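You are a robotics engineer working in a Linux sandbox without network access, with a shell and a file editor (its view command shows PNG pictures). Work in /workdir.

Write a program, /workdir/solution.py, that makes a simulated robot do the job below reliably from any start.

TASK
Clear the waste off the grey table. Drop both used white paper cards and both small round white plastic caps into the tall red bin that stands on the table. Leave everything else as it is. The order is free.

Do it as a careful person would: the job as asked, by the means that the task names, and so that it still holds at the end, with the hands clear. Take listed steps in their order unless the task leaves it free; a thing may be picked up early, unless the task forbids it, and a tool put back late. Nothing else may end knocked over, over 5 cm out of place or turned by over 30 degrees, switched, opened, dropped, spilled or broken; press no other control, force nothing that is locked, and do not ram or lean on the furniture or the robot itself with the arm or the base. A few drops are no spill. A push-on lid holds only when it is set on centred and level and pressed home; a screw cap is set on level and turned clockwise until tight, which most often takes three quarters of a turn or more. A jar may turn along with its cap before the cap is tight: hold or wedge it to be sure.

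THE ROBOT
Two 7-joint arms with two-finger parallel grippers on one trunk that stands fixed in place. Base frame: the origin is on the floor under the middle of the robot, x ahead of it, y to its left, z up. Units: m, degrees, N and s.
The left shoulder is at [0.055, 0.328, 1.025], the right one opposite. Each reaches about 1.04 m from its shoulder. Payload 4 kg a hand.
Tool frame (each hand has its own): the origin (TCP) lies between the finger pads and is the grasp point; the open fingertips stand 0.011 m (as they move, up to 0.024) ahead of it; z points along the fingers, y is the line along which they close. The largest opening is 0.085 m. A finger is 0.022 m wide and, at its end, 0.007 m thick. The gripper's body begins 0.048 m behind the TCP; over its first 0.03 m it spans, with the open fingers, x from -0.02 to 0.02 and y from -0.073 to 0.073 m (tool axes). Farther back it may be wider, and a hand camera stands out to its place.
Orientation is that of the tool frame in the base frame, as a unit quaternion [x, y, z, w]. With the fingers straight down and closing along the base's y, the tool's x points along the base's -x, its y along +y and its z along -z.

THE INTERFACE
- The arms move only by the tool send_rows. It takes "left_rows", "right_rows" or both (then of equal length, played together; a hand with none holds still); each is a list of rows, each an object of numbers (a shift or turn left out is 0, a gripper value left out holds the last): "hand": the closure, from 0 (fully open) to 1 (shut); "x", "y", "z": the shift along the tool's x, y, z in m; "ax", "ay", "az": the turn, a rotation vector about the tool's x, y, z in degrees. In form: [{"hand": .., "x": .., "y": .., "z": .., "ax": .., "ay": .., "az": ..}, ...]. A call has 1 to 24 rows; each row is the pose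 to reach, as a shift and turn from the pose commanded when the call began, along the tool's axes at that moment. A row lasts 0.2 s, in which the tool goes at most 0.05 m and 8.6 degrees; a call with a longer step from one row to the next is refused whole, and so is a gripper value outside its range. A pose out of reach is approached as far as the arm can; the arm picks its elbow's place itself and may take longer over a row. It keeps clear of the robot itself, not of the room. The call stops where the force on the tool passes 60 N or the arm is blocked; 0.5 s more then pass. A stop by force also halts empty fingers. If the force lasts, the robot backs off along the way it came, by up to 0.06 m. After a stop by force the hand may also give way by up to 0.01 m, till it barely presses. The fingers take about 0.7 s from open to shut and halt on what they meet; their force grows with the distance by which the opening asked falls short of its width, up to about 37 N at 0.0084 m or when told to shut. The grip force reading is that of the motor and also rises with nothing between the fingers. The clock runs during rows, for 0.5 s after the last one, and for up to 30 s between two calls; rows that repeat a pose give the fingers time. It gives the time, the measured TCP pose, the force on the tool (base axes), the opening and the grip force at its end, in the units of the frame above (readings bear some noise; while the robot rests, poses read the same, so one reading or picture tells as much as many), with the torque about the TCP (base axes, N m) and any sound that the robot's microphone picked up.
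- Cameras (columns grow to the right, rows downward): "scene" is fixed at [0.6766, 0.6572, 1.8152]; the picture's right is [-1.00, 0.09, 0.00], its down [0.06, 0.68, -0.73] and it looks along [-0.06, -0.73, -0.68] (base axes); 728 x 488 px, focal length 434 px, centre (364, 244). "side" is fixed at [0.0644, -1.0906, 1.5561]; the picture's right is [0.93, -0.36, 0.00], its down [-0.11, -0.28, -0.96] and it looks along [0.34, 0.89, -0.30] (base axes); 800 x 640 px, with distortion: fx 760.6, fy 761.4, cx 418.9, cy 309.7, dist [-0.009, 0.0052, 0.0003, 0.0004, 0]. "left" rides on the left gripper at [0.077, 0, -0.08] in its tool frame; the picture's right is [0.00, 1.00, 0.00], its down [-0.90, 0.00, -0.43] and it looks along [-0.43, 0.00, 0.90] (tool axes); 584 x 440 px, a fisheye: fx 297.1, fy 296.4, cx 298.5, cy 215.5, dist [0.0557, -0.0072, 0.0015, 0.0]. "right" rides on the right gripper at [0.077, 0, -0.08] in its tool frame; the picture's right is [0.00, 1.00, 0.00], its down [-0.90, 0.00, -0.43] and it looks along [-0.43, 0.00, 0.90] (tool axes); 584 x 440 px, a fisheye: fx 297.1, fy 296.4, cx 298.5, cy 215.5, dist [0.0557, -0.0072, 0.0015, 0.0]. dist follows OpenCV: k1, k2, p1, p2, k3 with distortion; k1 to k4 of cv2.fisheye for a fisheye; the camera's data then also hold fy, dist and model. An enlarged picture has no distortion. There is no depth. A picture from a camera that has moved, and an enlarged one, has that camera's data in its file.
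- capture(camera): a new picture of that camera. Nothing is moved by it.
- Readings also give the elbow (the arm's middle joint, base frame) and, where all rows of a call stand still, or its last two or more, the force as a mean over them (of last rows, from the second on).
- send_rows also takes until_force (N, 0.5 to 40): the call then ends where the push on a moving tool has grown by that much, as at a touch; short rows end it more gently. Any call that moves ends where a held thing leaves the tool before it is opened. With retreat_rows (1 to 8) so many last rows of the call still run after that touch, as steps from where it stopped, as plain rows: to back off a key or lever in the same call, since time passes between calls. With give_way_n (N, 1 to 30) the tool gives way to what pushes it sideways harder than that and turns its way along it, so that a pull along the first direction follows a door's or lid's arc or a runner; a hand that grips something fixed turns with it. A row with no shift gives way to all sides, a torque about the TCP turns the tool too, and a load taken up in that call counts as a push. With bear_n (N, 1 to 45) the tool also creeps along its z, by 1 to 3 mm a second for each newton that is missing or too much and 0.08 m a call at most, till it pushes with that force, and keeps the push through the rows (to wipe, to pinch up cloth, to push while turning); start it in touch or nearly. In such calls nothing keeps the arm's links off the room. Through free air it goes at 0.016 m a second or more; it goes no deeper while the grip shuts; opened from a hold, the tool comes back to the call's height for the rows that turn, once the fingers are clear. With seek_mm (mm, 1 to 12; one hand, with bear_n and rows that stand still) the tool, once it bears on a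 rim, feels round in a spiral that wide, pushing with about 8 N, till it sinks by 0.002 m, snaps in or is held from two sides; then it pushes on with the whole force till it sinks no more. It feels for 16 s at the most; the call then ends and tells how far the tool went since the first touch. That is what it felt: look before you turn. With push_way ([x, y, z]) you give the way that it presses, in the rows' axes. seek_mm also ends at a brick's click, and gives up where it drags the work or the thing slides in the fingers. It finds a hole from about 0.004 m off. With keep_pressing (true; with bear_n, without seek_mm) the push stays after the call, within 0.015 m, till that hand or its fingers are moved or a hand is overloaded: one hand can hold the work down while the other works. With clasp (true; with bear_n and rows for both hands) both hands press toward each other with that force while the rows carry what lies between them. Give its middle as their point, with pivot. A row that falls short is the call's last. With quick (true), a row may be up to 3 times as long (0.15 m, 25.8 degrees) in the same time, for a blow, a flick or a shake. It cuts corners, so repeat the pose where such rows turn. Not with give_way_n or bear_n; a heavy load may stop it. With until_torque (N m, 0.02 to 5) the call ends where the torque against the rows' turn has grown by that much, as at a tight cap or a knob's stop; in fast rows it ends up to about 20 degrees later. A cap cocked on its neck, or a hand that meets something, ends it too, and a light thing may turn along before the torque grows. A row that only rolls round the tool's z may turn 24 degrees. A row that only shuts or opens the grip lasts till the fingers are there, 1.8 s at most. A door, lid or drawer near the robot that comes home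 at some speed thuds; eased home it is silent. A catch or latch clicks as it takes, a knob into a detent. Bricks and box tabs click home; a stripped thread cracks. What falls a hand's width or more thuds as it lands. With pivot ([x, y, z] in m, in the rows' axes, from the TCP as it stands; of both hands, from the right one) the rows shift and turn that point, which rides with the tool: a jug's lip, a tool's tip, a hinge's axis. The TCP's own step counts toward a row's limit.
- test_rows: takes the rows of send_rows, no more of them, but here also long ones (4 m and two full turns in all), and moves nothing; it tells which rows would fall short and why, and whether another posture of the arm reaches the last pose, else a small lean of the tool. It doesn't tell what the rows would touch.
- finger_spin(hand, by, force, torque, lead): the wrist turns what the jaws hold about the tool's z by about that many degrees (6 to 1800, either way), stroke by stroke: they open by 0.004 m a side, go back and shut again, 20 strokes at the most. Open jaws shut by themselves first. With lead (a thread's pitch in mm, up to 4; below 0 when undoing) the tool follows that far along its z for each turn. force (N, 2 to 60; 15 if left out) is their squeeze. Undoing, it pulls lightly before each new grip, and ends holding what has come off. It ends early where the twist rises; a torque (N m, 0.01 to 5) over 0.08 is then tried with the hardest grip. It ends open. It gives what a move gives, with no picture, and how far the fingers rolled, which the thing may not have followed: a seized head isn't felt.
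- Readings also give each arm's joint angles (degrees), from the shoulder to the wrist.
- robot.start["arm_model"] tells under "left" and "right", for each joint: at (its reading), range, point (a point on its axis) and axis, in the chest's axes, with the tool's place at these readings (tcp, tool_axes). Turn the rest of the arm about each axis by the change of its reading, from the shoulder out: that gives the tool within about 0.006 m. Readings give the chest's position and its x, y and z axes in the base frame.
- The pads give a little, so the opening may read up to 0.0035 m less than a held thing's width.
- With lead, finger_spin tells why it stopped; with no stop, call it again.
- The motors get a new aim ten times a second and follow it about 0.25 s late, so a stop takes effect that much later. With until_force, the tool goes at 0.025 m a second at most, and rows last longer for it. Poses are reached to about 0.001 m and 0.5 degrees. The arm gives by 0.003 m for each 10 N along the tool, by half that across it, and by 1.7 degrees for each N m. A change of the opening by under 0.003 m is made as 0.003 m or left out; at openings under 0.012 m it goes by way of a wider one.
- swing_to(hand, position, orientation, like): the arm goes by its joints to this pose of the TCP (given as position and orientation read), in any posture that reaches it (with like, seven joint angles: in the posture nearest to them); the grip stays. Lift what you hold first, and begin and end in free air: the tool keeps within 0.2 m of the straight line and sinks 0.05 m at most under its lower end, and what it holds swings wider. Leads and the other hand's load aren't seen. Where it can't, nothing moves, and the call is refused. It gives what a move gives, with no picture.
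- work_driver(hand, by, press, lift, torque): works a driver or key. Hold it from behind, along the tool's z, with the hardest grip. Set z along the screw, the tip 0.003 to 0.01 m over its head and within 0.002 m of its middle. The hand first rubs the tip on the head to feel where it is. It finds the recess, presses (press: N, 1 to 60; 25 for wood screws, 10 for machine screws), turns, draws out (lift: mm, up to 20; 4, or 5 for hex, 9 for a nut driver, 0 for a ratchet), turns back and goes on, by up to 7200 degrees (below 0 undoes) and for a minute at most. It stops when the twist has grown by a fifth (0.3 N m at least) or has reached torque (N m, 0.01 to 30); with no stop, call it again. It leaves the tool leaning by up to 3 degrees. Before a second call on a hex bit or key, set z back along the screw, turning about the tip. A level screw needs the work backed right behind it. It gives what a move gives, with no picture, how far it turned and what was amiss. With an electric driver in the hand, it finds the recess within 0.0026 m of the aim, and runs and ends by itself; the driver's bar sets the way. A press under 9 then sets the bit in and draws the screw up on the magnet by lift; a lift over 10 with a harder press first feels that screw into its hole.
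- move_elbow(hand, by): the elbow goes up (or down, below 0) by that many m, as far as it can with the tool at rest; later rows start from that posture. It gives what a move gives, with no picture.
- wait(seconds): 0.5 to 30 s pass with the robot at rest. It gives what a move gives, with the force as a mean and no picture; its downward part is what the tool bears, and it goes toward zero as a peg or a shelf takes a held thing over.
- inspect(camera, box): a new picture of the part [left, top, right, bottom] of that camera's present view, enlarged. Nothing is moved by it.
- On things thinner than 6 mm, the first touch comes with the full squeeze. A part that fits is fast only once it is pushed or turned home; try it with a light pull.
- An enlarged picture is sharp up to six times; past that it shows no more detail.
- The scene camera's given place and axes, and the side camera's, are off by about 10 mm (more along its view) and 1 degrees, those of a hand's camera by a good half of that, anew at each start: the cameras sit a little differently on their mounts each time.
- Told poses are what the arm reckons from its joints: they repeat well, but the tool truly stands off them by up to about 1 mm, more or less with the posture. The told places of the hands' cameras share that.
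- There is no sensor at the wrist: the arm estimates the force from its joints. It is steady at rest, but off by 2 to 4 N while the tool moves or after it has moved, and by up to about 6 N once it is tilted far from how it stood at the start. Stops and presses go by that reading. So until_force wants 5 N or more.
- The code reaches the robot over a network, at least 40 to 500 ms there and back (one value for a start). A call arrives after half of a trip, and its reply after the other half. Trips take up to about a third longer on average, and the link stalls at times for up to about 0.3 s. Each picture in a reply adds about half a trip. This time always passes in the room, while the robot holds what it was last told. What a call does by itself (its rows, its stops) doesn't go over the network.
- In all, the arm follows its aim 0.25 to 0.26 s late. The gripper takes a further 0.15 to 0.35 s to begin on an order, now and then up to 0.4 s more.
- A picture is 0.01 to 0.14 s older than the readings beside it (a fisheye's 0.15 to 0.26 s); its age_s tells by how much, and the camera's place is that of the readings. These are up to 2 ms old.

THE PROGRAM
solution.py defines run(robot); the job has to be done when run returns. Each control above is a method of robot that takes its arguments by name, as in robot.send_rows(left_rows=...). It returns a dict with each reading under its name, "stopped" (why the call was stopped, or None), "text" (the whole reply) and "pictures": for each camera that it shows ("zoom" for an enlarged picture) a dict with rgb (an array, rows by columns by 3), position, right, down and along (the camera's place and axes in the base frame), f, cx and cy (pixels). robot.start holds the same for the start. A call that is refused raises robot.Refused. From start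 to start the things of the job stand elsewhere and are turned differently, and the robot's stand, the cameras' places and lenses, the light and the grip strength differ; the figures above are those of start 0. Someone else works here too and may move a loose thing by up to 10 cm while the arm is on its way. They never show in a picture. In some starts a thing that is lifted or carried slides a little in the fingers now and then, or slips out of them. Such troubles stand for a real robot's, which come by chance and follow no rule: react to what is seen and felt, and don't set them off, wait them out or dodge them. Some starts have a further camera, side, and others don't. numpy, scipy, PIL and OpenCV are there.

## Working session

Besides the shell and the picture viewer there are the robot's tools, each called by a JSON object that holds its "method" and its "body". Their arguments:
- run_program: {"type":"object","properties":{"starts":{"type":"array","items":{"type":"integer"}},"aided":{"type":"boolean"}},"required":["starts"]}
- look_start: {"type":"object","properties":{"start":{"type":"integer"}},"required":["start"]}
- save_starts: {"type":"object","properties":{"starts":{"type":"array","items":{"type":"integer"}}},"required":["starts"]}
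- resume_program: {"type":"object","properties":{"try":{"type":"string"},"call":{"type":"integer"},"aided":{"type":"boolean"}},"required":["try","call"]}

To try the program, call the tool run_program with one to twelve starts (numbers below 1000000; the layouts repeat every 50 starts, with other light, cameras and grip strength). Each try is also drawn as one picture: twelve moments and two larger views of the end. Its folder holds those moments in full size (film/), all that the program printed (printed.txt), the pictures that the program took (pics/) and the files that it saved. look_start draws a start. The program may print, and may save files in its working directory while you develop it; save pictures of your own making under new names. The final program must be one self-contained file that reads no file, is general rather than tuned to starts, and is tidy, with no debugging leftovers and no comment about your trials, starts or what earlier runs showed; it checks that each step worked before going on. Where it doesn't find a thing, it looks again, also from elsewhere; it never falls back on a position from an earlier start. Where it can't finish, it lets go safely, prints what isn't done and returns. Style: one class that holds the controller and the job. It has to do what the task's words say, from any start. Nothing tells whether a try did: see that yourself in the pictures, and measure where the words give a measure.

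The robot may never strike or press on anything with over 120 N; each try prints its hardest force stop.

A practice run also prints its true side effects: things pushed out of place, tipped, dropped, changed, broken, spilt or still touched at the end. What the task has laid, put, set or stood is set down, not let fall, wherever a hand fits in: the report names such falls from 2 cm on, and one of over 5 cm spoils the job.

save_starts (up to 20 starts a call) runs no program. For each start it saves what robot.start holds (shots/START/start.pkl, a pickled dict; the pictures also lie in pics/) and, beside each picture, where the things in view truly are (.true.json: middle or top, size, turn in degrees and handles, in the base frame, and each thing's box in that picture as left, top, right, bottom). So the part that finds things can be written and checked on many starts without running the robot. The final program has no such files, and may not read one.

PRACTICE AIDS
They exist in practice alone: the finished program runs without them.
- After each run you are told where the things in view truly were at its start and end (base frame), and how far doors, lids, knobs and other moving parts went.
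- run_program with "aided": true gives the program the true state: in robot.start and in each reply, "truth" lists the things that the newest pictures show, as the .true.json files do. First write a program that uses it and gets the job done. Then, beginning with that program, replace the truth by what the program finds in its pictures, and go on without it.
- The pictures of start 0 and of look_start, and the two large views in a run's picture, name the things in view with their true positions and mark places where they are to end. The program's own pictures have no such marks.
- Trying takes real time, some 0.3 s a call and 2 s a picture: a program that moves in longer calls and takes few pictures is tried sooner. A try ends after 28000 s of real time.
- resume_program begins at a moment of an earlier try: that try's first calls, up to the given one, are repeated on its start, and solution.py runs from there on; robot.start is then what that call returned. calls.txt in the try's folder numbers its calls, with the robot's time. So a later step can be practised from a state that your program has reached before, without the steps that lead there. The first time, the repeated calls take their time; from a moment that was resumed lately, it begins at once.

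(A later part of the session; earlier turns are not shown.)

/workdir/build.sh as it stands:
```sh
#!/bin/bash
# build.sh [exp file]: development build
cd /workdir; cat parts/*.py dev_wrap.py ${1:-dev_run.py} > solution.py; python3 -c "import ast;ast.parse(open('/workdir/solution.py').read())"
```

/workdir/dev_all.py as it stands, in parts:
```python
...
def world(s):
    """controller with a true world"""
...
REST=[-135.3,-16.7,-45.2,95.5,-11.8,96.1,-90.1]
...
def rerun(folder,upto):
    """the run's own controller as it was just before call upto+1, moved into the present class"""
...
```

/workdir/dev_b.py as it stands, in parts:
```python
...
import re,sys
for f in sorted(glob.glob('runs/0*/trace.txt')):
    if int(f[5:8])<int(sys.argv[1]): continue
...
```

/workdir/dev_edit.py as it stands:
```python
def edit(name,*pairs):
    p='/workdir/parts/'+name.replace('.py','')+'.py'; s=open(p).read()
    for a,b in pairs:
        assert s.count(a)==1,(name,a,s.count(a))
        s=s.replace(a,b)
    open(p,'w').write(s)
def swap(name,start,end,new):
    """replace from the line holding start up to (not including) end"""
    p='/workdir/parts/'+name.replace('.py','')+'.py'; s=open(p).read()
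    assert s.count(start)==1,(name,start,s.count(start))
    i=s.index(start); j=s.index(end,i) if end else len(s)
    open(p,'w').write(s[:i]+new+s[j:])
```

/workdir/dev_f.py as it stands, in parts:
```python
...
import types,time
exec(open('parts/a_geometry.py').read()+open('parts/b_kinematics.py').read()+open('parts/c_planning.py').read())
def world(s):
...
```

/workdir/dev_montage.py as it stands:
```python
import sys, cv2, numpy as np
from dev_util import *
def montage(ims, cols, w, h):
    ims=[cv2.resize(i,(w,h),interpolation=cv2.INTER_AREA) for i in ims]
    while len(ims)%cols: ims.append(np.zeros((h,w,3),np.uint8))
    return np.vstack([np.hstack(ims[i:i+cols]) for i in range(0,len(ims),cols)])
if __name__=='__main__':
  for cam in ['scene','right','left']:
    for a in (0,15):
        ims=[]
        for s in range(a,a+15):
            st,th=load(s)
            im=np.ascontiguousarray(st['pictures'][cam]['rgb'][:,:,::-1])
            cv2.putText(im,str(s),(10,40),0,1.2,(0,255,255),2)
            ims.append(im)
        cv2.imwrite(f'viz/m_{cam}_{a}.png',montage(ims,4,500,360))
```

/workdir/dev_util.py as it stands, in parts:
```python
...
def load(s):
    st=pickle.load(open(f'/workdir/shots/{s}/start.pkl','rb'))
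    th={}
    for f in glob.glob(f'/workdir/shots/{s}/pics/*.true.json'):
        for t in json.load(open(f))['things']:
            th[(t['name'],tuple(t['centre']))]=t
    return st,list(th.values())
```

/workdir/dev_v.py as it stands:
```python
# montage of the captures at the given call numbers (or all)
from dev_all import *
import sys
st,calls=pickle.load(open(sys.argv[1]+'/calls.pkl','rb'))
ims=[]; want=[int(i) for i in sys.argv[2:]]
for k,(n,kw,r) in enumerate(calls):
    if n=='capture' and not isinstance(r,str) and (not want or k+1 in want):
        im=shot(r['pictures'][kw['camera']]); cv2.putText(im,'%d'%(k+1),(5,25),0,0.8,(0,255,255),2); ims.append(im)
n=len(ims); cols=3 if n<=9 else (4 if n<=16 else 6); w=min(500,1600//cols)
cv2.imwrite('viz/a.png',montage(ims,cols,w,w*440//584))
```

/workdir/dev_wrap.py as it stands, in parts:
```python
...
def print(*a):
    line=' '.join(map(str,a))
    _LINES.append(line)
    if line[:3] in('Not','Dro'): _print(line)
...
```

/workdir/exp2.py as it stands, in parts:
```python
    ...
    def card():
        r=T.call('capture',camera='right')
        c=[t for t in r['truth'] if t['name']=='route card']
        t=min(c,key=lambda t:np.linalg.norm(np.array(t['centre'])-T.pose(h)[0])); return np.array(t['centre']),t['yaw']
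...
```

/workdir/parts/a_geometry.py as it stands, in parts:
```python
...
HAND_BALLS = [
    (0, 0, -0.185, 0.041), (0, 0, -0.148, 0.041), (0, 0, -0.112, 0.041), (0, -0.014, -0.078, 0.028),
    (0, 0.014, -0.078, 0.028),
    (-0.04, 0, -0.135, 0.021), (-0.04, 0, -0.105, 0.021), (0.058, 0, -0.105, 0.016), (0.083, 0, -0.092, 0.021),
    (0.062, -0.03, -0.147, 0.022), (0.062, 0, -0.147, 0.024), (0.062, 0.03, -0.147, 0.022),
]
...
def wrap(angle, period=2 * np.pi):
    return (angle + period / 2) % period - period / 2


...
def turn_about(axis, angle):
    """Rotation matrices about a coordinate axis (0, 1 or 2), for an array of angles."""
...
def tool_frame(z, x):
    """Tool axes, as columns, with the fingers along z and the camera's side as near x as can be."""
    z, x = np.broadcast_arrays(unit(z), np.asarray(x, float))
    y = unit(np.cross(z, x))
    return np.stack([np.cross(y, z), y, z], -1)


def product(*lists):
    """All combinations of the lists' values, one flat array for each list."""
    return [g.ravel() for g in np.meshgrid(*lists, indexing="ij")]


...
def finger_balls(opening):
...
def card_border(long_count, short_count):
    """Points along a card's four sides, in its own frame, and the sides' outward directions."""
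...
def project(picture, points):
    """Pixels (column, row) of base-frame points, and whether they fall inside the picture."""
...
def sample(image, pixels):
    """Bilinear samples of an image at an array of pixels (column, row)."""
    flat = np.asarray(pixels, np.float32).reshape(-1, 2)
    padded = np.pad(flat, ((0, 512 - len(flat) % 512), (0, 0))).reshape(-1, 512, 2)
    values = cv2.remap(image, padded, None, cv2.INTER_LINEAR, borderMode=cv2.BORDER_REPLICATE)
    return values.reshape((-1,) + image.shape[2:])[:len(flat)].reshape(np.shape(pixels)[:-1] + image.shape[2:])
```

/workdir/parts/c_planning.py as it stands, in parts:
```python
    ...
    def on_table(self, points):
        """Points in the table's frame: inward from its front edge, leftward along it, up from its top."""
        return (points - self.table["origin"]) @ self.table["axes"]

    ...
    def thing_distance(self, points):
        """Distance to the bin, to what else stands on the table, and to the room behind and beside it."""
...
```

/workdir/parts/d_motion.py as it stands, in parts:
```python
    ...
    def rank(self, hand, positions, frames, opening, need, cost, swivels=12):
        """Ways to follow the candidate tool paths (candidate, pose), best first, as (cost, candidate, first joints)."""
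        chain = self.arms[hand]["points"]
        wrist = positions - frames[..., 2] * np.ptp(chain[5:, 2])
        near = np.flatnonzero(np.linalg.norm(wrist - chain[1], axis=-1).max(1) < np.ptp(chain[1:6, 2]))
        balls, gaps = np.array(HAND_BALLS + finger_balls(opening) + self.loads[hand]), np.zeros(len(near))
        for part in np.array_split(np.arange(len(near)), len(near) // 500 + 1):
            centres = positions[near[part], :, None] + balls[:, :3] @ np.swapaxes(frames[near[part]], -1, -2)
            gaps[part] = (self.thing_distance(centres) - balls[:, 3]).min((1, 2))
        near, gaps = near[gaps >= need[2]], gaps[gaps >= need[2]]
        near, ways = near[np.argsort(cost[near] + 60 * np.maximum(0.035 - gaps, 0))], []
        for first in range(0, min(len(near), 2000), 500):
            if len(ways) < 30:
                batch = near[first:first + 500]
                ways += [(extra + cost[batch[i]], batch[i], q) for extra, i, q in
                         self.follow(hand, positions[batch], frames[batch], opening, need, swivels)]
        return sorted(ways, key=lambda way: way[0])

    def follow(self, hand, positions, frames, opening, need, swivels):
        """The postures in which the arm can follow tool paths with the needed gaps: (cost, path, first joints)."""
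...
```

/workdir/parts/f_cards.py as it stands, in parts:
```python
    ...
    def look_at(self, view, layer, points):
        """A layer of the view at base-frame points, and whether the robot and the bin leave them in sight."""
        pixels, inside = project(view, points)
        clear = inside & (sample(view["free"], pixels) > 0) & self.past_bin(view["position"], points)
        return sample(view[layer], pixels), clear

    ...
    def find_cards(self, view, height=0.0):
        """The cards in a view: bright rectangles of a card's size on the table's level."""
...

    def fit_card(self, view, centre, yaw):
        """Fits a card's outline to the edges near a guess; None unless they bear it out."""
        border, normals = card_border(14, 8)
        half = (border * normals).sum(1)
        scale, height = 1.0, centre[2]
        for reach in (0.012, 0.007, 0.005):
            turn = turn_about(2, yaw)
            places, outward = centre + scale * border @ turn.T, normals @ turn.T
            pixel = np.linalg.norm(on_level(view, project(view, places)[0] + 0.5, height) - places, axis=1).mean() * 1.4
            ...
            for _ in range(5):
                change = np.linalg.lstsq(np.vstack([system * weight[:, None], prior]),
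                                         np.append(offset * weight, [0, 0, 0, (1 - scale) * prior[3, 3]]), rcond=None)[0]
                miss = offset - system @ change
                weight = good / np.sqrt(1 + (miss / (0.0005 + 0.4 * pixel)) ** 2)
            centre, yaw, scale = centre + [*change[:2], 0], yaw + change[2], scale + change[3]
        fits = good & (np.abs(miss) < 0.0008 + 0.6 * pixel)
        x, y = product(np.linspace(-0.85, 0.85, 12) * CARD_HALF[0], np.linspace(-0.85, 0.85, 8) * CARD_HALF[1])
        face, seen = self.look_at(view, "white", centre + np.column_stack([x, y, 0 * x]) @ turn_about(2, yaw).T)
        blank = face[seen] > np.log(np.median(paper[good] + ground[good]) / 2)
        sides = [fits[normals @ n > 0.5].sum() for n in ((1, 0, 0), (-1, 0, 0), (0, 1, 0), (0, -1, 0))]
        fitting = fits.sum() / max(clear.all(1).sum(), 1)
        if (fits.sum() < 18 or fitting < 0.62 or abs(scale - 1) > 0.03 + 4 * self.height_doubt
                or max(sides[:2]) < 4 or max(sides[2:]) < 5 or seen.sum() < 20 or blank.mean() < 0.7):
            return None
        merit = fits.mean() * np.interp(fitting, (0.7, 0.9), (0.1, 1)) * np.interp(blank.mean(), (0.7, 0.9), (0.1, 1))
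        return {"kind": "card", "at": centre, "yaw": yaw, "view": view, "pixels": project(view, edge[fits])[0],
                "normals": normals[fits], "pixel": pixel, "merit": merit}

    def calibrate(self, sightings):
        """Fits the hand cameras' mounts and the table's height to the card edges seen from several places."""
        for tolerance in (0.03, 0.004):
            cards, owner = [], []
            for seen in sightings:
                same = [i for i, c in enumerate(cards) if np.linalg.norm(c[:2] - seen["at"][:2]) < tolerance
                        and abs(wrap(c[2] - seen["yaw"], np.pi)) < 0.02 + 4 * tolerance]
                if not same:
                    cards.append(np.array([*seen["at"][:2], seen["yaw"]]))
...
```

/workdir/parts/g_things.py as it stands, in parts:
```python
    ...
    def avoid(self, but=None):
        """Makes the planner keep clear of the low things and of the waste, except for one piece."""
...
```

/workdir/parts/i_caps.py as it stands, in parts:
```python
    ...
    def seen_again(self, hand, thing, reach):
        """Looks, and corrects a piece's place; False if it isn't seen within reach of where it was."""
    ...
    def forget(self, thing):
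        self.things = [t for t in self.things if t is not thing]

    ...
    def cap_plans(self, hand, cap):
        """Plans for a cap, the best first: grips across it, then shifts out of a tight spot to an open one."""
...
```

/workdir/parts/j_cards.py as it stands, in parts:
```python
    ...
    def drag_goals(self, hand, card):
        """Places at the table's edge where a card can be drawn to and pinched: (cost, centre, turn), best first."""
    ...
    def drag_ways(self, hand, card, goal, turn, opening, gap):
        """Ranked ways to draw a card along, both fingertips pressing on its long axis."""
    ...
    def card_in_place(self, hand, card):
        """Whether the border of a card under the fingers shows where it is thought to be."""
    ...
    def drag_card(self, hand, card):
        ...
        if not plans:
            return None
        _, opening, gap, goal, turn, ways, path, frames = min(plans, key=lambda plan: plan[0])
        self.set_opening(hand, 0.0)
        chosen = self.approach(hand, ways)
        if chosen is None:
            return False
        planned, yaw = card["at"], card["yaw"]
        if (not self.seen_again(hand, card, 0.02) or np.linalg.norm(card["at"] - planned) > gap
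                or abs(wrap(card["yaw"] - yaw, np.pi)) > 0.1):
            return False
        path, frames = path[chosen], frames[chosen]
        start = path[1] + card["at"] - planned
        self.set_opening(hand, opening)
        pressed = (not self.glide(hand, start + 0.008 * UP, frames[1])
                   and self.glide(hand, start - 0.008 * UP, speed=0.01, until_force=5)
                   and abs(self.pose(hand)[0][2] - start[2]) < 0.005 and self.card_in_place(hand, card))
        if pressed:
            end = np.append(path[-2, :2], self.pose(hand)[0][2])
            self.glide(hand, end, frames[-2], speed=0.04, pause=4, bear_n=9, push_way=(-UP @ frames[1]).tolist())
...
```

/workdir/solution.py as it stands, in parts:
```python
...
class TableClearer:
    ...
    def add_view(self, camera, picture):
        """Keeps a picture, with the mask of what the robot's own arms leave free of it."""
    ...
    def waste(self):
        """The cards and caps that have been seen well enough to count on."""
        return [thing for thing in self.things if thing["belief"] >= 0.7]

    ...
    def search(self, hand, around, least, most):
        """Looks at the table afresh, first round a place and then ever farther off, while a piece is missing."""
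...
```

View /workdir/viz/a.png

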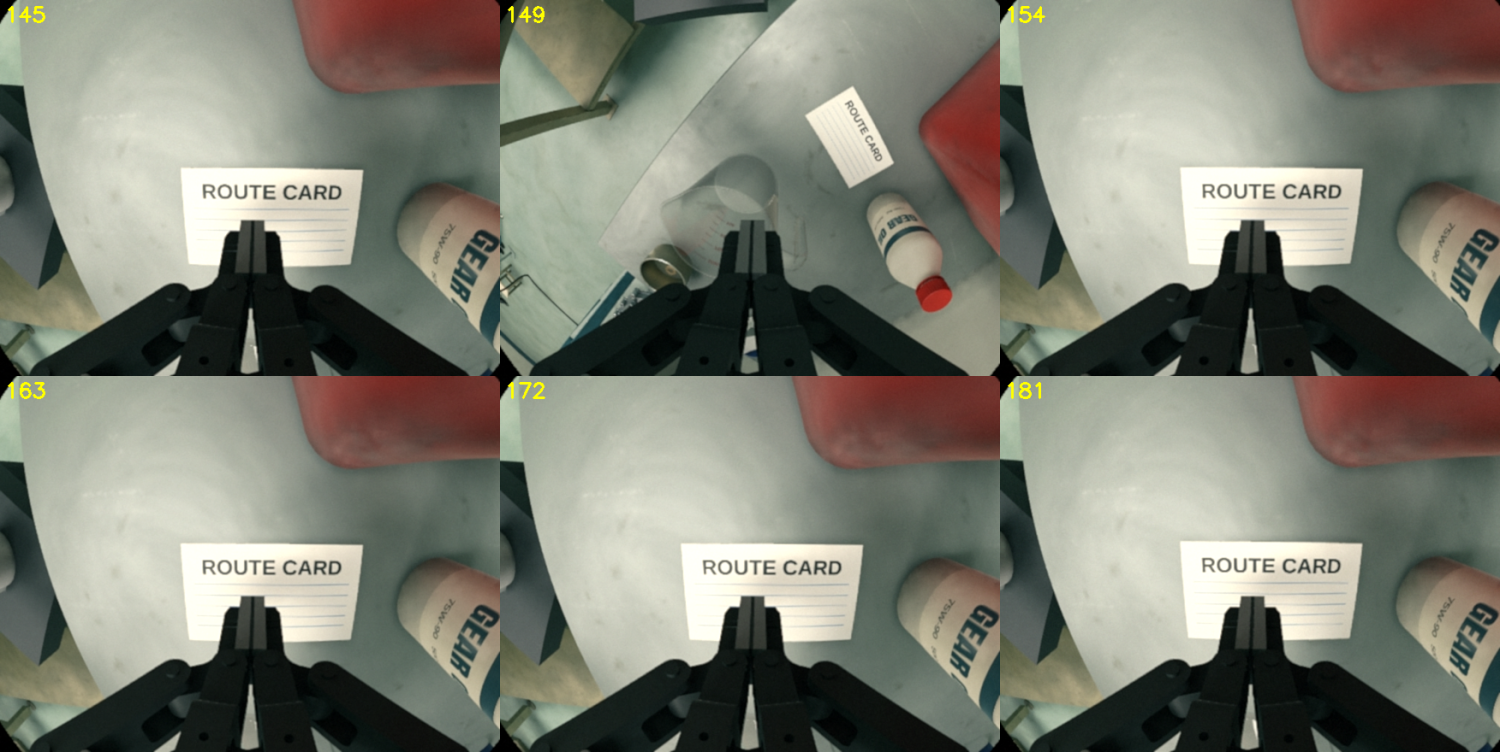

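```bash
cd /workdir && cat > dev_j.py <<'E'
from dev_all import *
T=rerun('runs/023_start61',145)
v=T.views[-1]; card=[t for t in T.things if t['kind']=='card'][0]
print(card['at'],card['yaw'],card['merit'])
border,normals=card_border(4,2)
for s in(-0.006,0.006):
    P=card['at']+(border+s*normals)@turn_about(2,card['yaw']).T
    px,ok=project(v,P); print(sample(v['rgb'],px).T, T.look_at(v,'white',P)[1].astype(int))
r=T.fit_card(v,card['at'],card['yaw']); print(r and (r['at'],r['merit']))
print([(c['at'],c['merit']) for c in T.find_cards(v)])
E
python3 dev_j.py; ls dev_*.py
```

```text
[ 0.2971 -0.6798  0.8405] 2.170865747783467 1.0
[[152 176  11 186 160 180 188 189 190 189 144 144]
 [148 171  16 180 154 174 184 184 185 184 139 140]
 [135 155  14 166 141 159 167 168 168 168 127 128]] [1 0 0 0 1 1 1 1 1 1 1 1]
[[ 72 109  11 143  75 103 131 148 143 145  56  59]
 [ 80 114  15 143  83 109 134 148 145 144  65  68]
 [ 73 102  13 132  76 100 123 138 135 135  58  62]] [0 0 0 0 1 1 1 1 1 1 1 1]
None
[]
dev_all.py
dev_b.py
dev_b2.py
dev_b3.py
dev_bm.py
dev_c0.py
dev_c1.py
dev_c2.py
dev_cache.py
dev_calls.py
dev_edit.py
dev_f.py
dev_f2.py
dev_f3.py
dev_f4.py
dev_fl.py
dev_fp.py
dev_g.py
dev_j.py
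dev_k0.py
dev_k1.py
dev_k2.py
dev_k3.py
dev_k4.py
dev_l0.py
dev_l1.py
dev_map.py
dev_mem.py
dev_montage.py
dev_o.py
dev_r.py
dev_run.py
dev_t.py
dev_util.py
dev_v.py
dev_w.py
dev_wrap.py
dev_x.py
```

```bash
cd /workdir && cat >> dev_j.py <<'E'
import inspect,textwrap
src=open('parts/f_cards.py').read(); src=src[src.index('    def fit_card'):src.index('    def calibrate')]
src=src.replace("        if (fits.sum() < 18","        print('fits',fits.astype(int),'\\ngood',good.astype(int),'\\nmiss',(1000*miss).round(1),'\\n',fitting,scale,sides,seen.sum(),blank.mean(),pixel,(np.exp(face[seen])).round(),np.median(paper[good] + ground[good]) / 2)\n        if (fits.sum() < 18")
exec(textwrap.dedent(src)); fit_card(T,v,card['at'],card['yaw'])
E
python3 dev_j.py | tail -14; cat dev_k2.py dev_k3.py | head -60
```

```text
 [148 171  16 180 154 174 184 184 185 184 139 140]
 [135 155  14 166 141 159 167 168 168 168 127 128]] [1 0 0 0 1 1 1 1 1 1 1 1]
[[ 72 109  11 143  75 103 131 148 143 145  56  59]
 [ 80 114  15 143  83 109 134 148 145 144  65  68]
 [ 73 102  13 132  76 100 123 138 135 135  58  62]] [0 0 0 0 1 1 1 1 1 1 1 1]
None
[]
fits [0 0 0 0 0 0 0 0 0 0 0 0 0 0 1 1 1 1 1 1 1 1 1 1 1 1 1 1 1 1 1 1 1 1 1 0 1 1 1 1 1 1 1 1] 
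good [0 0 0 0 0 0 0 0 0 0 0 0 0 0 1 1 1 1 1 1 1 1 1 1 1 1 1 1 1 1 1 1 1 1 1 0 1 1 1 1 1 1 1 1] 
miss [ 0.2  0.2  0.2  0.1 -0.   0.1 -5.  -5.  -1.8 -0.5 -5.  -4.  -0.2  0.  -0.1  0.  -0.1 -0.1  0.1  0.2  0.2  0.1  0.  -0.  -0.1 -0.  -0.1 -0.1  0.1  0.2  0.1  0.   0.2
  0.1  0.2  0.2  0.3  0.1  0.1  0.2  0.2  0.1  0.1 -0.1] 
 1.0 1.002777042226948 [np.int64(7), np.int64(8), np.int64(0), np.int64(14)] 67 0.582089552238806 0.0006724118208212771 [142. 136. 134. 136. 137. 137. 134. 134. 146. 140. 134. 136. 137. 140. 141. 140. 151. 138. 136. 137. 141. 146. 149. 158.  74. 136. 138. 145. 154. 155. 162. 130. 137.
 140. 151. 159. 169. 149. 138. 143. 172.  79. 145. 174. 167. 156. 175. 125. 166. 175. 176. 171. 168. 170. 175. 179. 176. 175. 173. 174. 177. 178. 176. 176. 176. 175.
 173.] 143.09097
from dev_all import *
import dev_all,sys,os
st,calls=pickle.load(open('runs/006_start1/calls.pkl','rb')); dev_all.REST[:]=calls[-2][2]['left_joint angles']
H='right'
def put(T,q,op): T.reading['right_joint angles']=np.degrees(q).tolist(); T.reading['right_opening']=op
def carry(T,tag):
    t=time.time(); w,p,f=T.drop_ways(H)
    if not w: print('   ',tag,'NO DROP'); return
    path,c=T.carry_route(H,w,1.0)
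    if path is None: tag+=' TIGHT'; path,c=T.carry_route(H,w,0.6)
    if path is None:
        tag+=' NO ROUTE'
        for _,c,g in w[:3]+w[3:100:12]:
            path=T.route(H,g)
            if path: break
        else: print('   ',tag,'AT ALL'); return
    P=np.array([T.joints(H)]+path); L=T.on_table(T.load_place(H,P))
    print('   ',tag,len(w),'%.1fs'%(time.time()-t),'len %.1f'%np.linalg.norm(np.diff(P,axis=0)*JOINT_WEIGHTS,axis=1).sum(),'u',L[:,0].round(2),'z',L[:,2].round(2),'off %.2f'%np.linalg.norm((T.load_place(H,P[-1])-T.bin['foot'])[0,:2]),'risk %.1f'%T.fall_risk(T.load_place(H,P[1:])).mean())
for s in map(int,sys.argv[1:]):
    T,th=world(s); print(s,T.on_table(T.bin['foot']).round(2)); q0=T.joints(H)
    for thing in sorted(T.things,key=lambda t:(t['kind'],T.on_table(t['at'])[0])):
        put(T,q0,0.085); T.loads[H]=[]
        if thing['kind']=='cap' and 'nocap' in os.environ: T.forget(thing)
        elif thing['kind']=='cap':
            for op,gap in((0.066,0.015),(0.056,0.008),(0.016,0.01),(0.016,0.004)):
                w,p,f=T.cap_ways(H,thing,op,gap)
                if w: break
            if not w: print('   cap no way'); continue
            put(T,w[0][2],0.0367); T.forget(thing); T.loads[H]=[(0,0,0.016,0.028)]; T.avoid(); carry(T,'cap')
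        else:
            T.avoid(but=thing); g=T.drag_goals(H,thing)
            if not g: print('   card no goal'); continue
            thing.update(at=g[0][1],yaw=thing['yaw']+g[0][2]); w,p,f,a=T.pinch_ways(H,thing['at'],thing['yaw']); c=w[0][1]
            grasp,frame=p[c][2],f[c]; q=w[0][2]
            for k in (1,2,3): q=T.converge(H,q,p[c][k],frame,4)[0][0]
            put(T,q,0.0024); T.forget(thing)
            x,y=product((-0.042,0,0.042),(-0.019,0.019)); T.loads[H]=[(*c,0.029) for c in (thing['at']+np.column_stack([x,y,0*x])@turn_about(2,thing['yaw']).T-grasp)@frame]
            T.avoid(); carry(T,'card a=%.0f'%(a[c]*1e6))
src=open('dev_k2.py').read()
src=src.replace("if path is None: print(","if path is None: diag(T,w); print(").replace("def carry(","""def diag(T,w):
    q=T.joints(H); print('      start',np.degrees(q).round(),T.clearances(H,q,0.0).round(3))
    G=np.array([x[2] for x in w]); d=np.linalg.norm((G-q)*JOINT_WEIGHTS,axis=1); print('      nearest goals',np.degrees(G[np.argsort(d)[:2]]).round().tolist(),np.sort(d)[:2].round(2))
    print('      goal gaps',np.percentile(T.clearances(H,G,0.0),[10,50,90],axis=0).round(3).tolist())
def carry(""")
exec(src)
```

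```bash
cd /workdir && python3 - <<'E'
from dev_edit import *
edit('f_cards',
("""        face, seen = self.look_at(view, "white", centre + np.column_stack([x, y, 0 * x]) @ turn_about(2, yaw).T)
        blank = face[seen] > np.log(np.median(paper[good] + ground[good]) / 2)
""","""        spots = centre + np.column_stack([x, y, 0 * x]) @ turn_about(2, yaw).T
        face, seen = self.look_at(view, "white", spots)
        beside = cKDTree(places[good]).query(spots, 5)[1]
        blank = (face > np.log(np.median((paper + ground)[good][beside], 1) / 2))[seen]
"""))
edit('j_cards',
("""        if (not self.seen_again(hand, card, 0.02) or np.linalg.norm(card["at"] - planned) > gap
                or abs(wrap(card["yaw"] - yaw, np.pi)) > 0.1):
            return False
""","""        there = self.seen_again(hand, card, 0.02) or self.card_in_place(hand, card)
        if not there or np.linalg.norm(card["at"] - planned) > gap or abs(wrap(card["yaw"] - yaw, np.pi)) > 0.1:
            return False
"""))
edit('a_geometry',
("""def product(*lists):""","""def filled_in(positions, frames, step):
    \"\"\"Tool paths (path, pose) with poses put in between, so that the hand goes at most a step from one to the next.\"\"\"
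    marks = np.stack([positions, positions + 0.1 * frames[..., 0], positions - 0.1 * frames[..., 2]])
    counts = (np.linalg.norm(np.diff(marks, axis=2), axis=-1).max((0, 1), initial=0) // step).astype(int) + 1
    places = np.concatenate([i + np.arange(n) / n for i, n in enumerate(counts)] + [[len(counts)]])
    blend = np.maximum(1 - np.abs(places[:, None] - np.arange(len(counts) + 1)), 0)
    return blend @ positions, tool_frame(blend @ frames[..., 2], blend @ frames[..., 0])


def product(*lists):"""))
swap('d_motion',"        balls, gaps = np.array(HAND_BALLS","        near, gaps = near[gaps >= need[2]]",
"""        gaps = np.concatenate([self.hand_room(hand, positions[part], frames[part], opening, need[2])
                               for part in np.array_split(near, len(near) // 2000 + 1)])
""")
edit('d_motion',
("""                         self.follow(hand, positions[batch], frames[batch], opening, need, swivels)]
        return sorted(ways, key=lambda way: way[0])
""","""                         self.follow(hand, *filled_in(positions[batch], frames[batch], 0.05), opening, need, swivels)]
        return sorted(ways, key=lambda way: way[0])

    def hand_room(self, hand, positions, frames, opening, need):
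        \"\"\"The least gap between the hand and other things along tool paths, each followed till it falls short.\"\"\"
        balls, gaps = np.array(HAND_BALLS + finger_balls(opening) + self.loads[hand]), np.ones(len(positions))
        positions, frames = filled_in(positions, frames, 0.015)
        for step in np.argsort(positions[..., 2].sum(0)):
            live = np.flatnonzero(gaps >= need)
            centres = positions[live, step, None] + balls[:, :3] @ frames[live, step].transpose(0, 2, 1)
            gaps[live] = np.minimum(gaps[live], (self.thing_distance(centres) - balls[:, 3]).min(1))
        return gaps
"""))
E
sed -n 1,34p parts/d_motion.py; cat dev_f4.py; cat dev_w.py
```

```text
    # ------------------------------------------------------------------ planning

    def rank(self, hand, positions, frames, opening, need, cost, swivels=12):
        """Ways to follow the candidate tool paths (candidate, pose), best first, as (cost, candidate, first joints)."""
        chain = self.arms[hand]["points"]
        wrist = positions - frames[..., 2] * np.ptp(chain[5:, 2])
        near = np.flatnonzero(np.linalg.norm(wrist - chain[1], axis=-1).max(1) < np.ptp(chain[1:6, 2]))
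        gaps = np.concatenate([self.hand_room(hand, positions[part], frames[part], opening, need[2])
                               for part in np.array_split(near, len(near) // 2000 + 1)])
        near, gaps = near[gaps >= need[2]], gaps[gaps >= need[2]]
        near, ways = near[np.argsort(cost[near] + 60 * np.maximum(0.035 - gaps, 0))], []
        for first in range(0, min(len(near), 2000), 500):
            if len(ways) < 30:
                batch = near[first:first + 500]
                ways += [(extra + cost[batch[i]], batch[i], q) for extra, i, q in
                         self.follow(hand, *filled_in(positions[batch], frames[batch], 0.05), opening, need, swivels)]
        return sorted(ways, key=lambda way: way[0])

    def hand_room(self, hand, positions, frames, opening, need):
        """The least gap between the hand and other things along tool paths, each followed till it falls short."""
        balls, gaps = np.array(HAND_BALLS + finger_balls(opening) + self.loads[hand]), np.ones(len(positions))
        positions, frames = filled_in(positions, frames, 0.015)
        for step in np.argsort(positions[..., 2].sum(0)):
            live = np.flatnonzero(gaps >= need)
            centres = positions[live, step, None] + balls[:, :3] @ frames[live, step].transpose(0, 2, 1)
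            gaps[live] = np.minimum(gaps[live], (self.thing_distance(centres) - balls[:, 3]).min(1))
        return gaps

    def follow(self, hand, positions, frames, opening, need, swivels):
        """The postures in which the arm can follow tool paths with the needed gaps: (cost, path, first joints)."""
        q, index = self.postures(hand, positions[:, -1], frames[:, -1], swivels)
        least, room = np.full((len(q), 4), 1.0), np.full(len(q), np.pi)
        for step in range(positions.shape[1] - 1, -1, -1):
from dev_all import *
import dev_all,sys
st,calls=pickle.load(open('runs/006_start1/calls.pkl','rb')); dev_all.REST[:]=calls[-2][2]['left_joint angles']
for s in map(int,sys.argv[1:]):
    T,th=world(s)
    for cap in [t for t in T.things if t['kind']=='cap']:
        t=time.time(); T.avoid(but=cap); p=next((p for p in T.cap_plans('right',cap) if p[2]),None)
        if p is None: print(s,T.on_table(cap['at']),'NONE'); continue
        op,gap,w,path,fr=p; c=w[0][1]
        if op<0.06: print(s,T.on_table(cap['at'])[:2],op,gap,len(w),'z',(fr[c,0][:,2]@T.table['axes']).round(2),'y',(fr[c,0][:,1]@T.table['axes']).round(2),'shift',((path[c][-1]-path[c][2])@T.table['axes']).round(3),'%.1fs'%(time.time()-t))
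from dev_all import *
T,th=world(1); cap=[t for t in T.things if t['kind']=='cap' and t['at'][0]>0.8][0]; T.avoid(but=cap); print(cap['at'])
g=T.grip_ways; s=T.shift_ways
def G(h,c,*a):
    r=g(h,c,*a); print('grip',(c['at']-cap['at']).round(3),len(r[0])); return r
T.grip_ways=G
for p in T.cap_plans('right',cap): print('   plan',p[0],len(p[2]))
for a in (-110,-90,-70):
  for L in (0.05,0.09):
    t=time.time(); w,path,fr=T.shift_ways('right',cap,L*heading(np.radians(a))); print(a,L,len(w),'%.1f'%(time.time()-t), fr[w[0][1],0].T[1:].round(2).tolist() if w else '')
```

```bash
cd /workdir && nproc && cat > dev_f5.py <<'E'
from dev_all import *
import dev_all,sys
st,calls=pickle.load(open('runs/006_start1/calls.pkl','rb')); dev_all.REST[:]=calls[-2][2]['left_joint angles']; del st,calls
H='right'
for s in map(int,sys.argv[1:]):
    T,th=world(s); out=[]
    for thing in sorted(T.things,key=lambda t:(t['kind'],T.on_table(t['at'])[0])):
        t=time.time(); T.avoid(but=thing)
        if thing['kind']=='cap':
            p=next((p for p in T.cap_plans(H,thing) if p[2]),None)
            out.append('cap %s %.0fs'%(p and (p[0],len(p[2])),time.time()-t))
        else:
            g=T.drag_goals(H,thing); r=None
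            for op,gap in ((0.075, 0.012), (0.075, 0.006), (0.04, 0.008)):
                n=[len(T.drag_ways(H,thing,goal,turn,op,gap)[0]) for c,goal,turn in g]
                if any(n): r=(op,gap,sum(map(bool,n)),len(n)); break
            out.append('card %s %.0fs'%(r,time.time()-t))
        T.forget(thing)
    print(s,' | '.join(out),flush=True)
E
(python3 dev_f5.py $(seq 0 14) > /tmp/a.txt 2>&1 &  python3 dev_f5.py $(seq 15 29) > /tmp/b.txt 2>&1; wait; cat /tmp/a.txt /tmp/b.txt)
```

```text
2
0 cap (0.066, 11046) 3s | cap (0.066, 10272) 3s | card (0.075, 0.012, 8, 8) 8s | card (0.075, 0.012, 8, 8) 3s
1 cap (0.066, 11346) 3s | cap (0.0, 16) 4s | card (0.075, 0.012, 5, 5) 5s | card (0.075, 0.012, 8, 8) 4s
2 cap (0.066, 10898) 2s | cap (0.066, 10783) 2s | card (0.075, 0.012, 8, 8) 6s | card (0.075, 0.012, 8, 8) 5s
3 cap (0.066, 11144) 3s | cap (0.066, 10586) 3s | card (0.075, 0.012, 6, 6) 6s | card (0.075, 0.012, 4, 4) 3s
4 cap (0.066, 7371) 2s | cap (0.066, 1534) 0s | card (0.075, 0.012, 3, 3) 3s | card (0.075, 0.012, 8, 8) 5s
5 cap (0.066, 7836) 2s | cap (0.066, 8564) 2s | card (0.075, 0.012, 8, 8) 5s | card (0.075, 0.012, 3, 3) 3s
6 cap (0.066, 10001) 2s | cap (0.066, 695) 0s | card (0.075, 0.012, 6, 6) 4s | card (0.075, 0.012, 6, 6) 5s
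7 cap (0.066, 10375) 3s | cap (0.066, 6280) 2s | card (0.075, 0.012, 5, 5) 4s | card (0.075, 0.012, 6, 6) 4s
8 cap (0.066, 10036) 2s | cap (0.056, 33) 0s | card (0.075, 0.012, 3, 3) 4s | card (0.075, 0.012, 3, 3) 3s
9 cap (0.066, 7979) 2s | cap (0.066, 5671) 2s | card (0.075, 0.012, 8, 8) 6s | card (0.075, 0.012, 3, 3) 3s
10 cap (0.066, 10405) 3s | cap (0.066, 9939) 2s | card (0.075, 0.012, 1, 3) 1s | card (0.075, 0.012, 8, 8) 6s
11 cap (0.066, 4938) 1s | cap (0.056, 24) 0s | card (0.075, 0.012, 7, 7) 5s | card (0.075, 0.012, 8, 8) 1s
12 cap (0.066, 1117) 0s | cap (0.066, 1073) 0s | card (0.075, 0.012, 8, 8) 8s | card (0.075, 0.012, 3, 3) 3s
13 cap (0.066, 9645) 3s | cap (0.066, 1005) 1s | card (0.075, 0.012, 3, 3) 3s | card (0.075, 0.012, 3, 3) 3s
14 cap (0.066, 11182) 3s | cap (0.066, 10440) 3s | card (0.075, 0.012, 8, 8) 5s | card (0.075, 0.012, 4, 4) 2s
15 cap (0.066, 11349) 3s | cap (0.066, 11922) 3s | card (0.075, 0.012, 3, 3) 3s | card (0.075, 0.012, 8, 8) 5s
16 cap (0.066, 9077) 2s | cap (0.066, 8576) 2s | card (0.075, 0.012, 4, 4) 3s | card (0.075, 0.012, 8, 8) 7s
17 cap (0.066, 9582) 2s | cap (0.066, 11638) 2s | card (0.075, 0.012, 3, 3) 2s | card (0.075, 0.012, 8, 8) 7s
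18 cap (0.066, 11407) 2s | cap (0.066, 11929) 2s | card (0.075, 0.012, 5, 5) 4s | card (0.075, 0.012, 3, 3) 3s
19 cap (0.066, 10526) 3s | cap (0.066, 11024) 3s | card (0.075, 0.012, 8, 8) 3s | card (0.075, 0.012, 8, 8) 3s
20 cap (0.066, 9151) 2s | cap (0.066, 4293) 1s | card (0.075, 0.012, 3, 3) 4s | card (0.075, 0.012, 3, 3) 3s
21 cap (0.066, 8903) 2s | cap (0.066, 722) 0s | card (0.075, 0.012, 3, 3) 3s | card (0.075, 0.012, 8, 8) 6s
22 cap (0.066, 7778) 2s | cap (0.066, 6723) 2s | card (0.075, 0.012, 3, 3) 2s | card (0.075, 0.012, 5, 5) 2s
23 cap (0.066, 9213) 2s | cap (0.066, 4556) 1s | card None 1s | card (0.075, 0.012, 8, 8) 7s
24 cap (0.066, 11504) 3s | cap (0.066, 8641) 2s | card (0.075, 0.012, 8, 8) 7s | card (0.075, 0.012, 8, 8) 5s
25 cap (0.066, 7305) 2s | cap (0.066, 2641) 1s | card (0.075, 0.012, 5, 5) 5s | card (0.075, 0.012, 5, 5) 3s
26 cap (0.066, 10300) 3s | cap (0.066, 3049) 1s | card (0.075, 0.012, 8, 8) 8s | card (0.075, 0.012, 8, 8) 8s
27 cap (0.066, 11103) 3s | cap (0.066, 181) 0s | card (0.075, 0.012, 4, 4) 4s | card (0.075, 0.012, 5, 5) 4s
28 cap (0.066, 11252) 3s | cap (0.066, 11147) 3s | card (0.075, 0.012, 4, 4) 5s | card (0.075, 0.012, 5, 5) 4s
29 cap (0.066, 9826) 3s | cap (0.066, 10374) 3s | card (0.075, 0.012, 3, 3) 3s | card (0.075, 0.012, 8, 8) 8s
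```

```bash
cd /workdir && grep -H "seen_again.*False" runs/01[5-9]*/trace.txt runs/02*/trace.txt | sed 's/runs\///; s/\/trace.txt//' | cut -c1-90; cat > dev_f6.py <<'E'
from dev_all import *
import sys,re
for f in sys.argv[1:]:
    n=int(re.search(r'feel_table call=(\d+)',open(f+'/trace.txt').read()).group(1))
    T=rerun(f,n); ns={}; exec(open(f+'/solution.py').read().split('# ---- development wrapper')[0],ns); Old=ns['TableClearer']
    O=Old.__new__(Old); O.__dict__.update(T.__dict__)
    cards=[t['at'] for t in T.waste() if t['kind']=='card']; same=0; out=[]
    st,calls=pickle.load(open(f+'/calls.pkl','rb'))
    for k,(name,kw,r) in enumerate(calls):
        if isinstance(r,str): continue
        T.reading.update(r)
        if name=='capture' and kw['camera']!='scene':
            T.views=T.views[:4]; v=T.add_view(kw['camera'],r['pictures'][kw['camera']])
            a,b=O.find_cards(v),T.find_cards(v)
            for c in b:
                m=[o for o in a if np.linalg.norm(o['at']-c['at'])<0.01]; known=min(np.linalg.norm(c['at']-p) for p in cards)<0.01
                if m and abs(m[0]['merit']-c['merit'])<0.15: same+=1
                else: out.append('%d:%s%.2f>%.2f'%(k+1,'' if known else str(T.on_table(c['at'])[:2].round(2)),m[0]['merit'] if m else 0,c['merit']))
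            for o in a:
                if not [c for c in b if np.linalg.norm(o['at']-c['at'])<0.01]: out.append('%d:LOST%s%.2f'%(k+1,'' if min(np.linalg.norm(o['at']-p) for p in cards)<0.01 else '?',o['merit']))
    print(f[5:],same,' '.join(out),flush=True)
E
(python3 dev_f6.py runs/023_start61 runs/023_start62 runs/017_* > /tmp/a.txt 2>&1 &  python3 dev_f6.py runs/016_* runs/022_start5[25] > /tmp/b.txt 2>&1; wait; cat /tmp/a.txt /tmp/b.txt)
```

```text
015_start11:seen_again call=51 t=116 cpu=0.2 [[0.195, -0.626]] -> False 
015_start13:seen_again call=77 t=149 cpu=0.2 [[0.478, -0.785]] -> False 
015_start19:seen_again call=81 t=161 cpu=0.2 [[0.565, -0.144]] -> False 
016_start21:seen_again call=81 t=170 cpu=0.3 [[0.276, -0.884]] -> False 
017_start26:seen_again call=43 t=103 cpu=0.2 [[0.526, -0.103]] -> False 
017_start27:seen_again call=49 t=105 cpu=0.2 [[0.616, -0.172]] -> False 
018_start54:seen_again call=118 t=205 cpu=0.3 [[0.448, -0.376]] -> False 
018_start60:seen_again call=152 t=417 cpu=0.2 [[0.52, 0.044]] -> False 
022_start1:seen_again call=80 t=152 cpu=0.2 [[0.854, -0.231]] -> False 
022_start1:seen_again call=85 t=160 cpu=0.2 [[0.836, -0.316]] -> False 
022_start101:seen_again call=49 t=114 cpu=0.2 [[0.546, -0.149]] -> False 
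022_start52:seen_again call=49 t=97 cpu=0.2 [[0.427, -0.142]] -> False 
023_start151:seen_again call=78 t=145 cpu=0.3 [[0.853, -0.233]] -> False 
023_start61:seen_again call=145 t=276 cpu=0.3 [[0.297, -0.68]] -> False 
023_start61:seen_again call=154 t=295 cpu=0.3 [[0.297, -0.68]] -> False 
023_start61:seen_again call=163 t=314 cpu=0.3 [[0.297, -0.68]] -> False 
023_start61:seen_again call=172 t=329 cpu=0.3 [[0.297, -0.68]] -> False 
023_start61:seen_again call=181 t=344 cpu=0.3 [[0.296, -0.681]] -> False 
023_start61 20 110:0.00>0.73 145:0.00>0.65 154:0.00>0.62 163:0.00>0.55 172:0.00>0.62 181:0.00>0.65
023_start62 22 188:[ 0.12 -0.05]0.00>0.07
017_start24 17 
017_start25 24 103:0.00>0.14
017_start26 24 
017_start27 18 204:[ 0.35 -0.33]0.00>0.01
017_start28 21 123:0.70>0.32
017_start29 19 148:0.45>0.75
016_start15 23 
016_start17 21 23:[ 0.35 -0.8 ]0.00>0.06
016_start18 21 103:0.15>0.73
016_start20 23 
016_start21 14 
016_start22 24 155:0.00>0.70
016_start23 20 22:[ 0.33 -0.76]0.00>0.05 198:[ 0.39 -0.66]0.00>0.28
022_start52 21 21:[ 0.36 -0.89]0.00>0.17 172:0.00>0.70 186:[ 0.03 -0.27]0.00>0.70
022_start55 17 157:0.00>0.73
```

```bash
cd /workdir && python3 - <<'E'
from dev_edit import *
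edit('f_cards',
("""        beside = cKDTree(places[good]).query(spots, 5)[1]
        blank = (face > np.log(np.median((paper + ground)[good][beside], 1) / 2))[seen]
""","""        halfway = np.log((paper + ground)[good] / 2)
        nearby = np.median(halfway[cKDTree(places[good]).query(spots, 5)[1]], 1)
        blank = (face > np.minimum(nearby, np.median(halfway)))[seen]
"""))
E
(python3 dev_f6.py runs/023_start61 runs/023_start62 runs/017_* > /tmp/a.txt 2>&1 &  python3 dev_f6.py runs/016_* runs/022_start5[25] > /tmp/b.txt 2>&1; wait; cat /tmp/a.txt /tmp/b.txt); python3 dev_v.py runs/016_start23 22 198; cp viz/a.png viz/b.png; python3 dev_v.py runs/022_start1 80 85 89; python3 -c "
import cv2,numpy as np
a,b=cv2.imread('viz/a.png'),cv2.imread('viz/b.png'); cv2.imwrite('viz/a.png',np.vstack([a,b]))"
```

```text
023_start61 20 110:0.00>0.73 145:0.00>0.66 154:0.00>0.68 163:0.00>0.60 172:0.00>0.68 181:0.00>0.66
023_start62 22 188:[ 0.12 -0.05]0.00>0.07
017_start24 17 222:[ 0.38 -0.39]0.00>0.01
017_start25 24 103:0.00>0.14
017_start26 24 20:[ 0.36 -0.31]0.00>0.01
017_start27 18 204:[ 0.35 -0.33]0.00>0.01
017_start28 22 
017_start29 19 148:0.45>0.75
016_start15 23 
016_start17 21 23:[ 0.35 -0.8 ]0.00>0.07
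016_start18 21 103:0.15>0.73
016_start20 23 
016_start21 14 
016_start22 24 155:0.00>0.70
016_start23 20 22:[ 0.33 -0.76]0.00>0.05 198:[ 0.39 -0.66]0.00>0.28
022_start52 21 21:[ 0.36 -0.89]0.00>0.20 172:0.00>0.70 186:[ 0.03 -0.27]0.00>0.70
022_start55 17 157:0.00>0.73
```

View /workdir/viz/a.png

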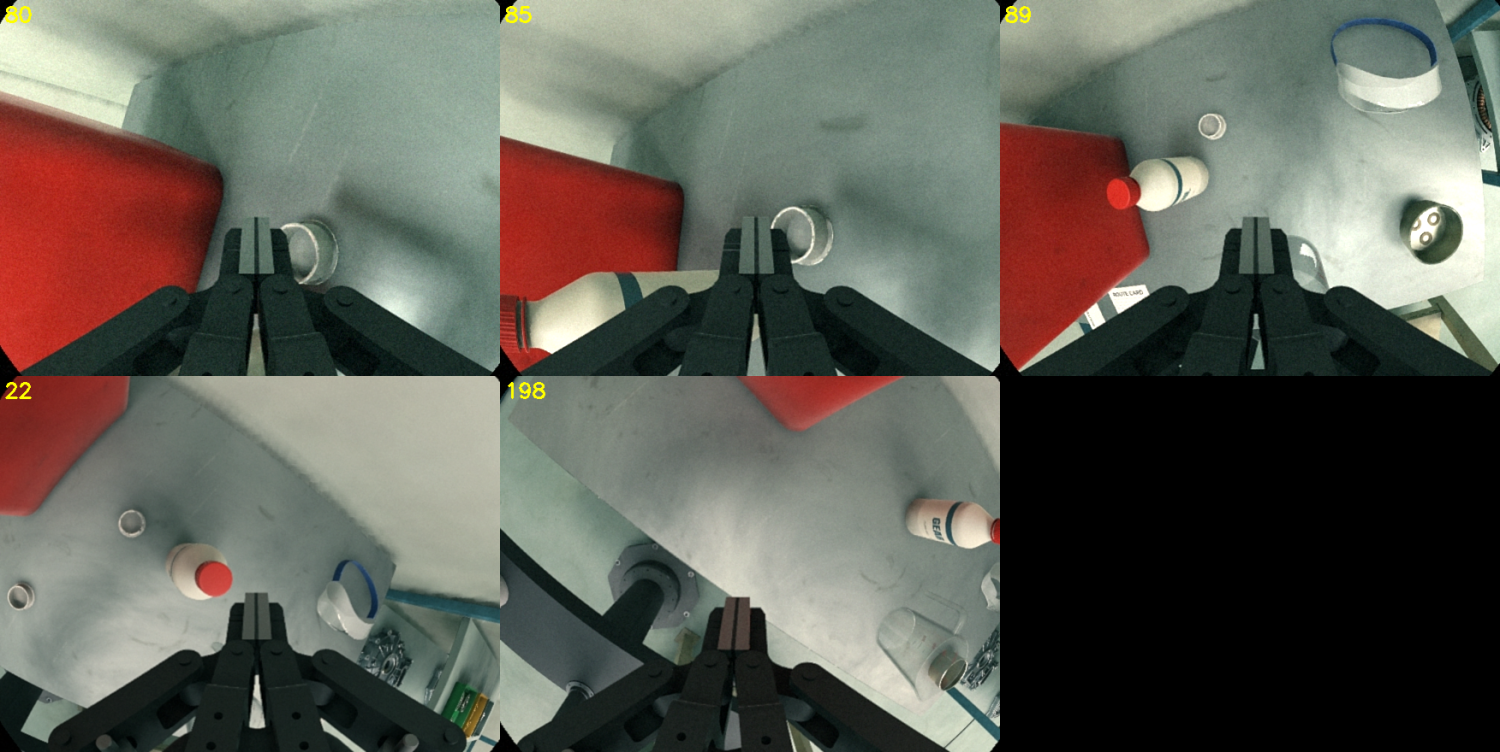

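```bash
cd /workdir && ./build.sh
```

```text
(no output)
```

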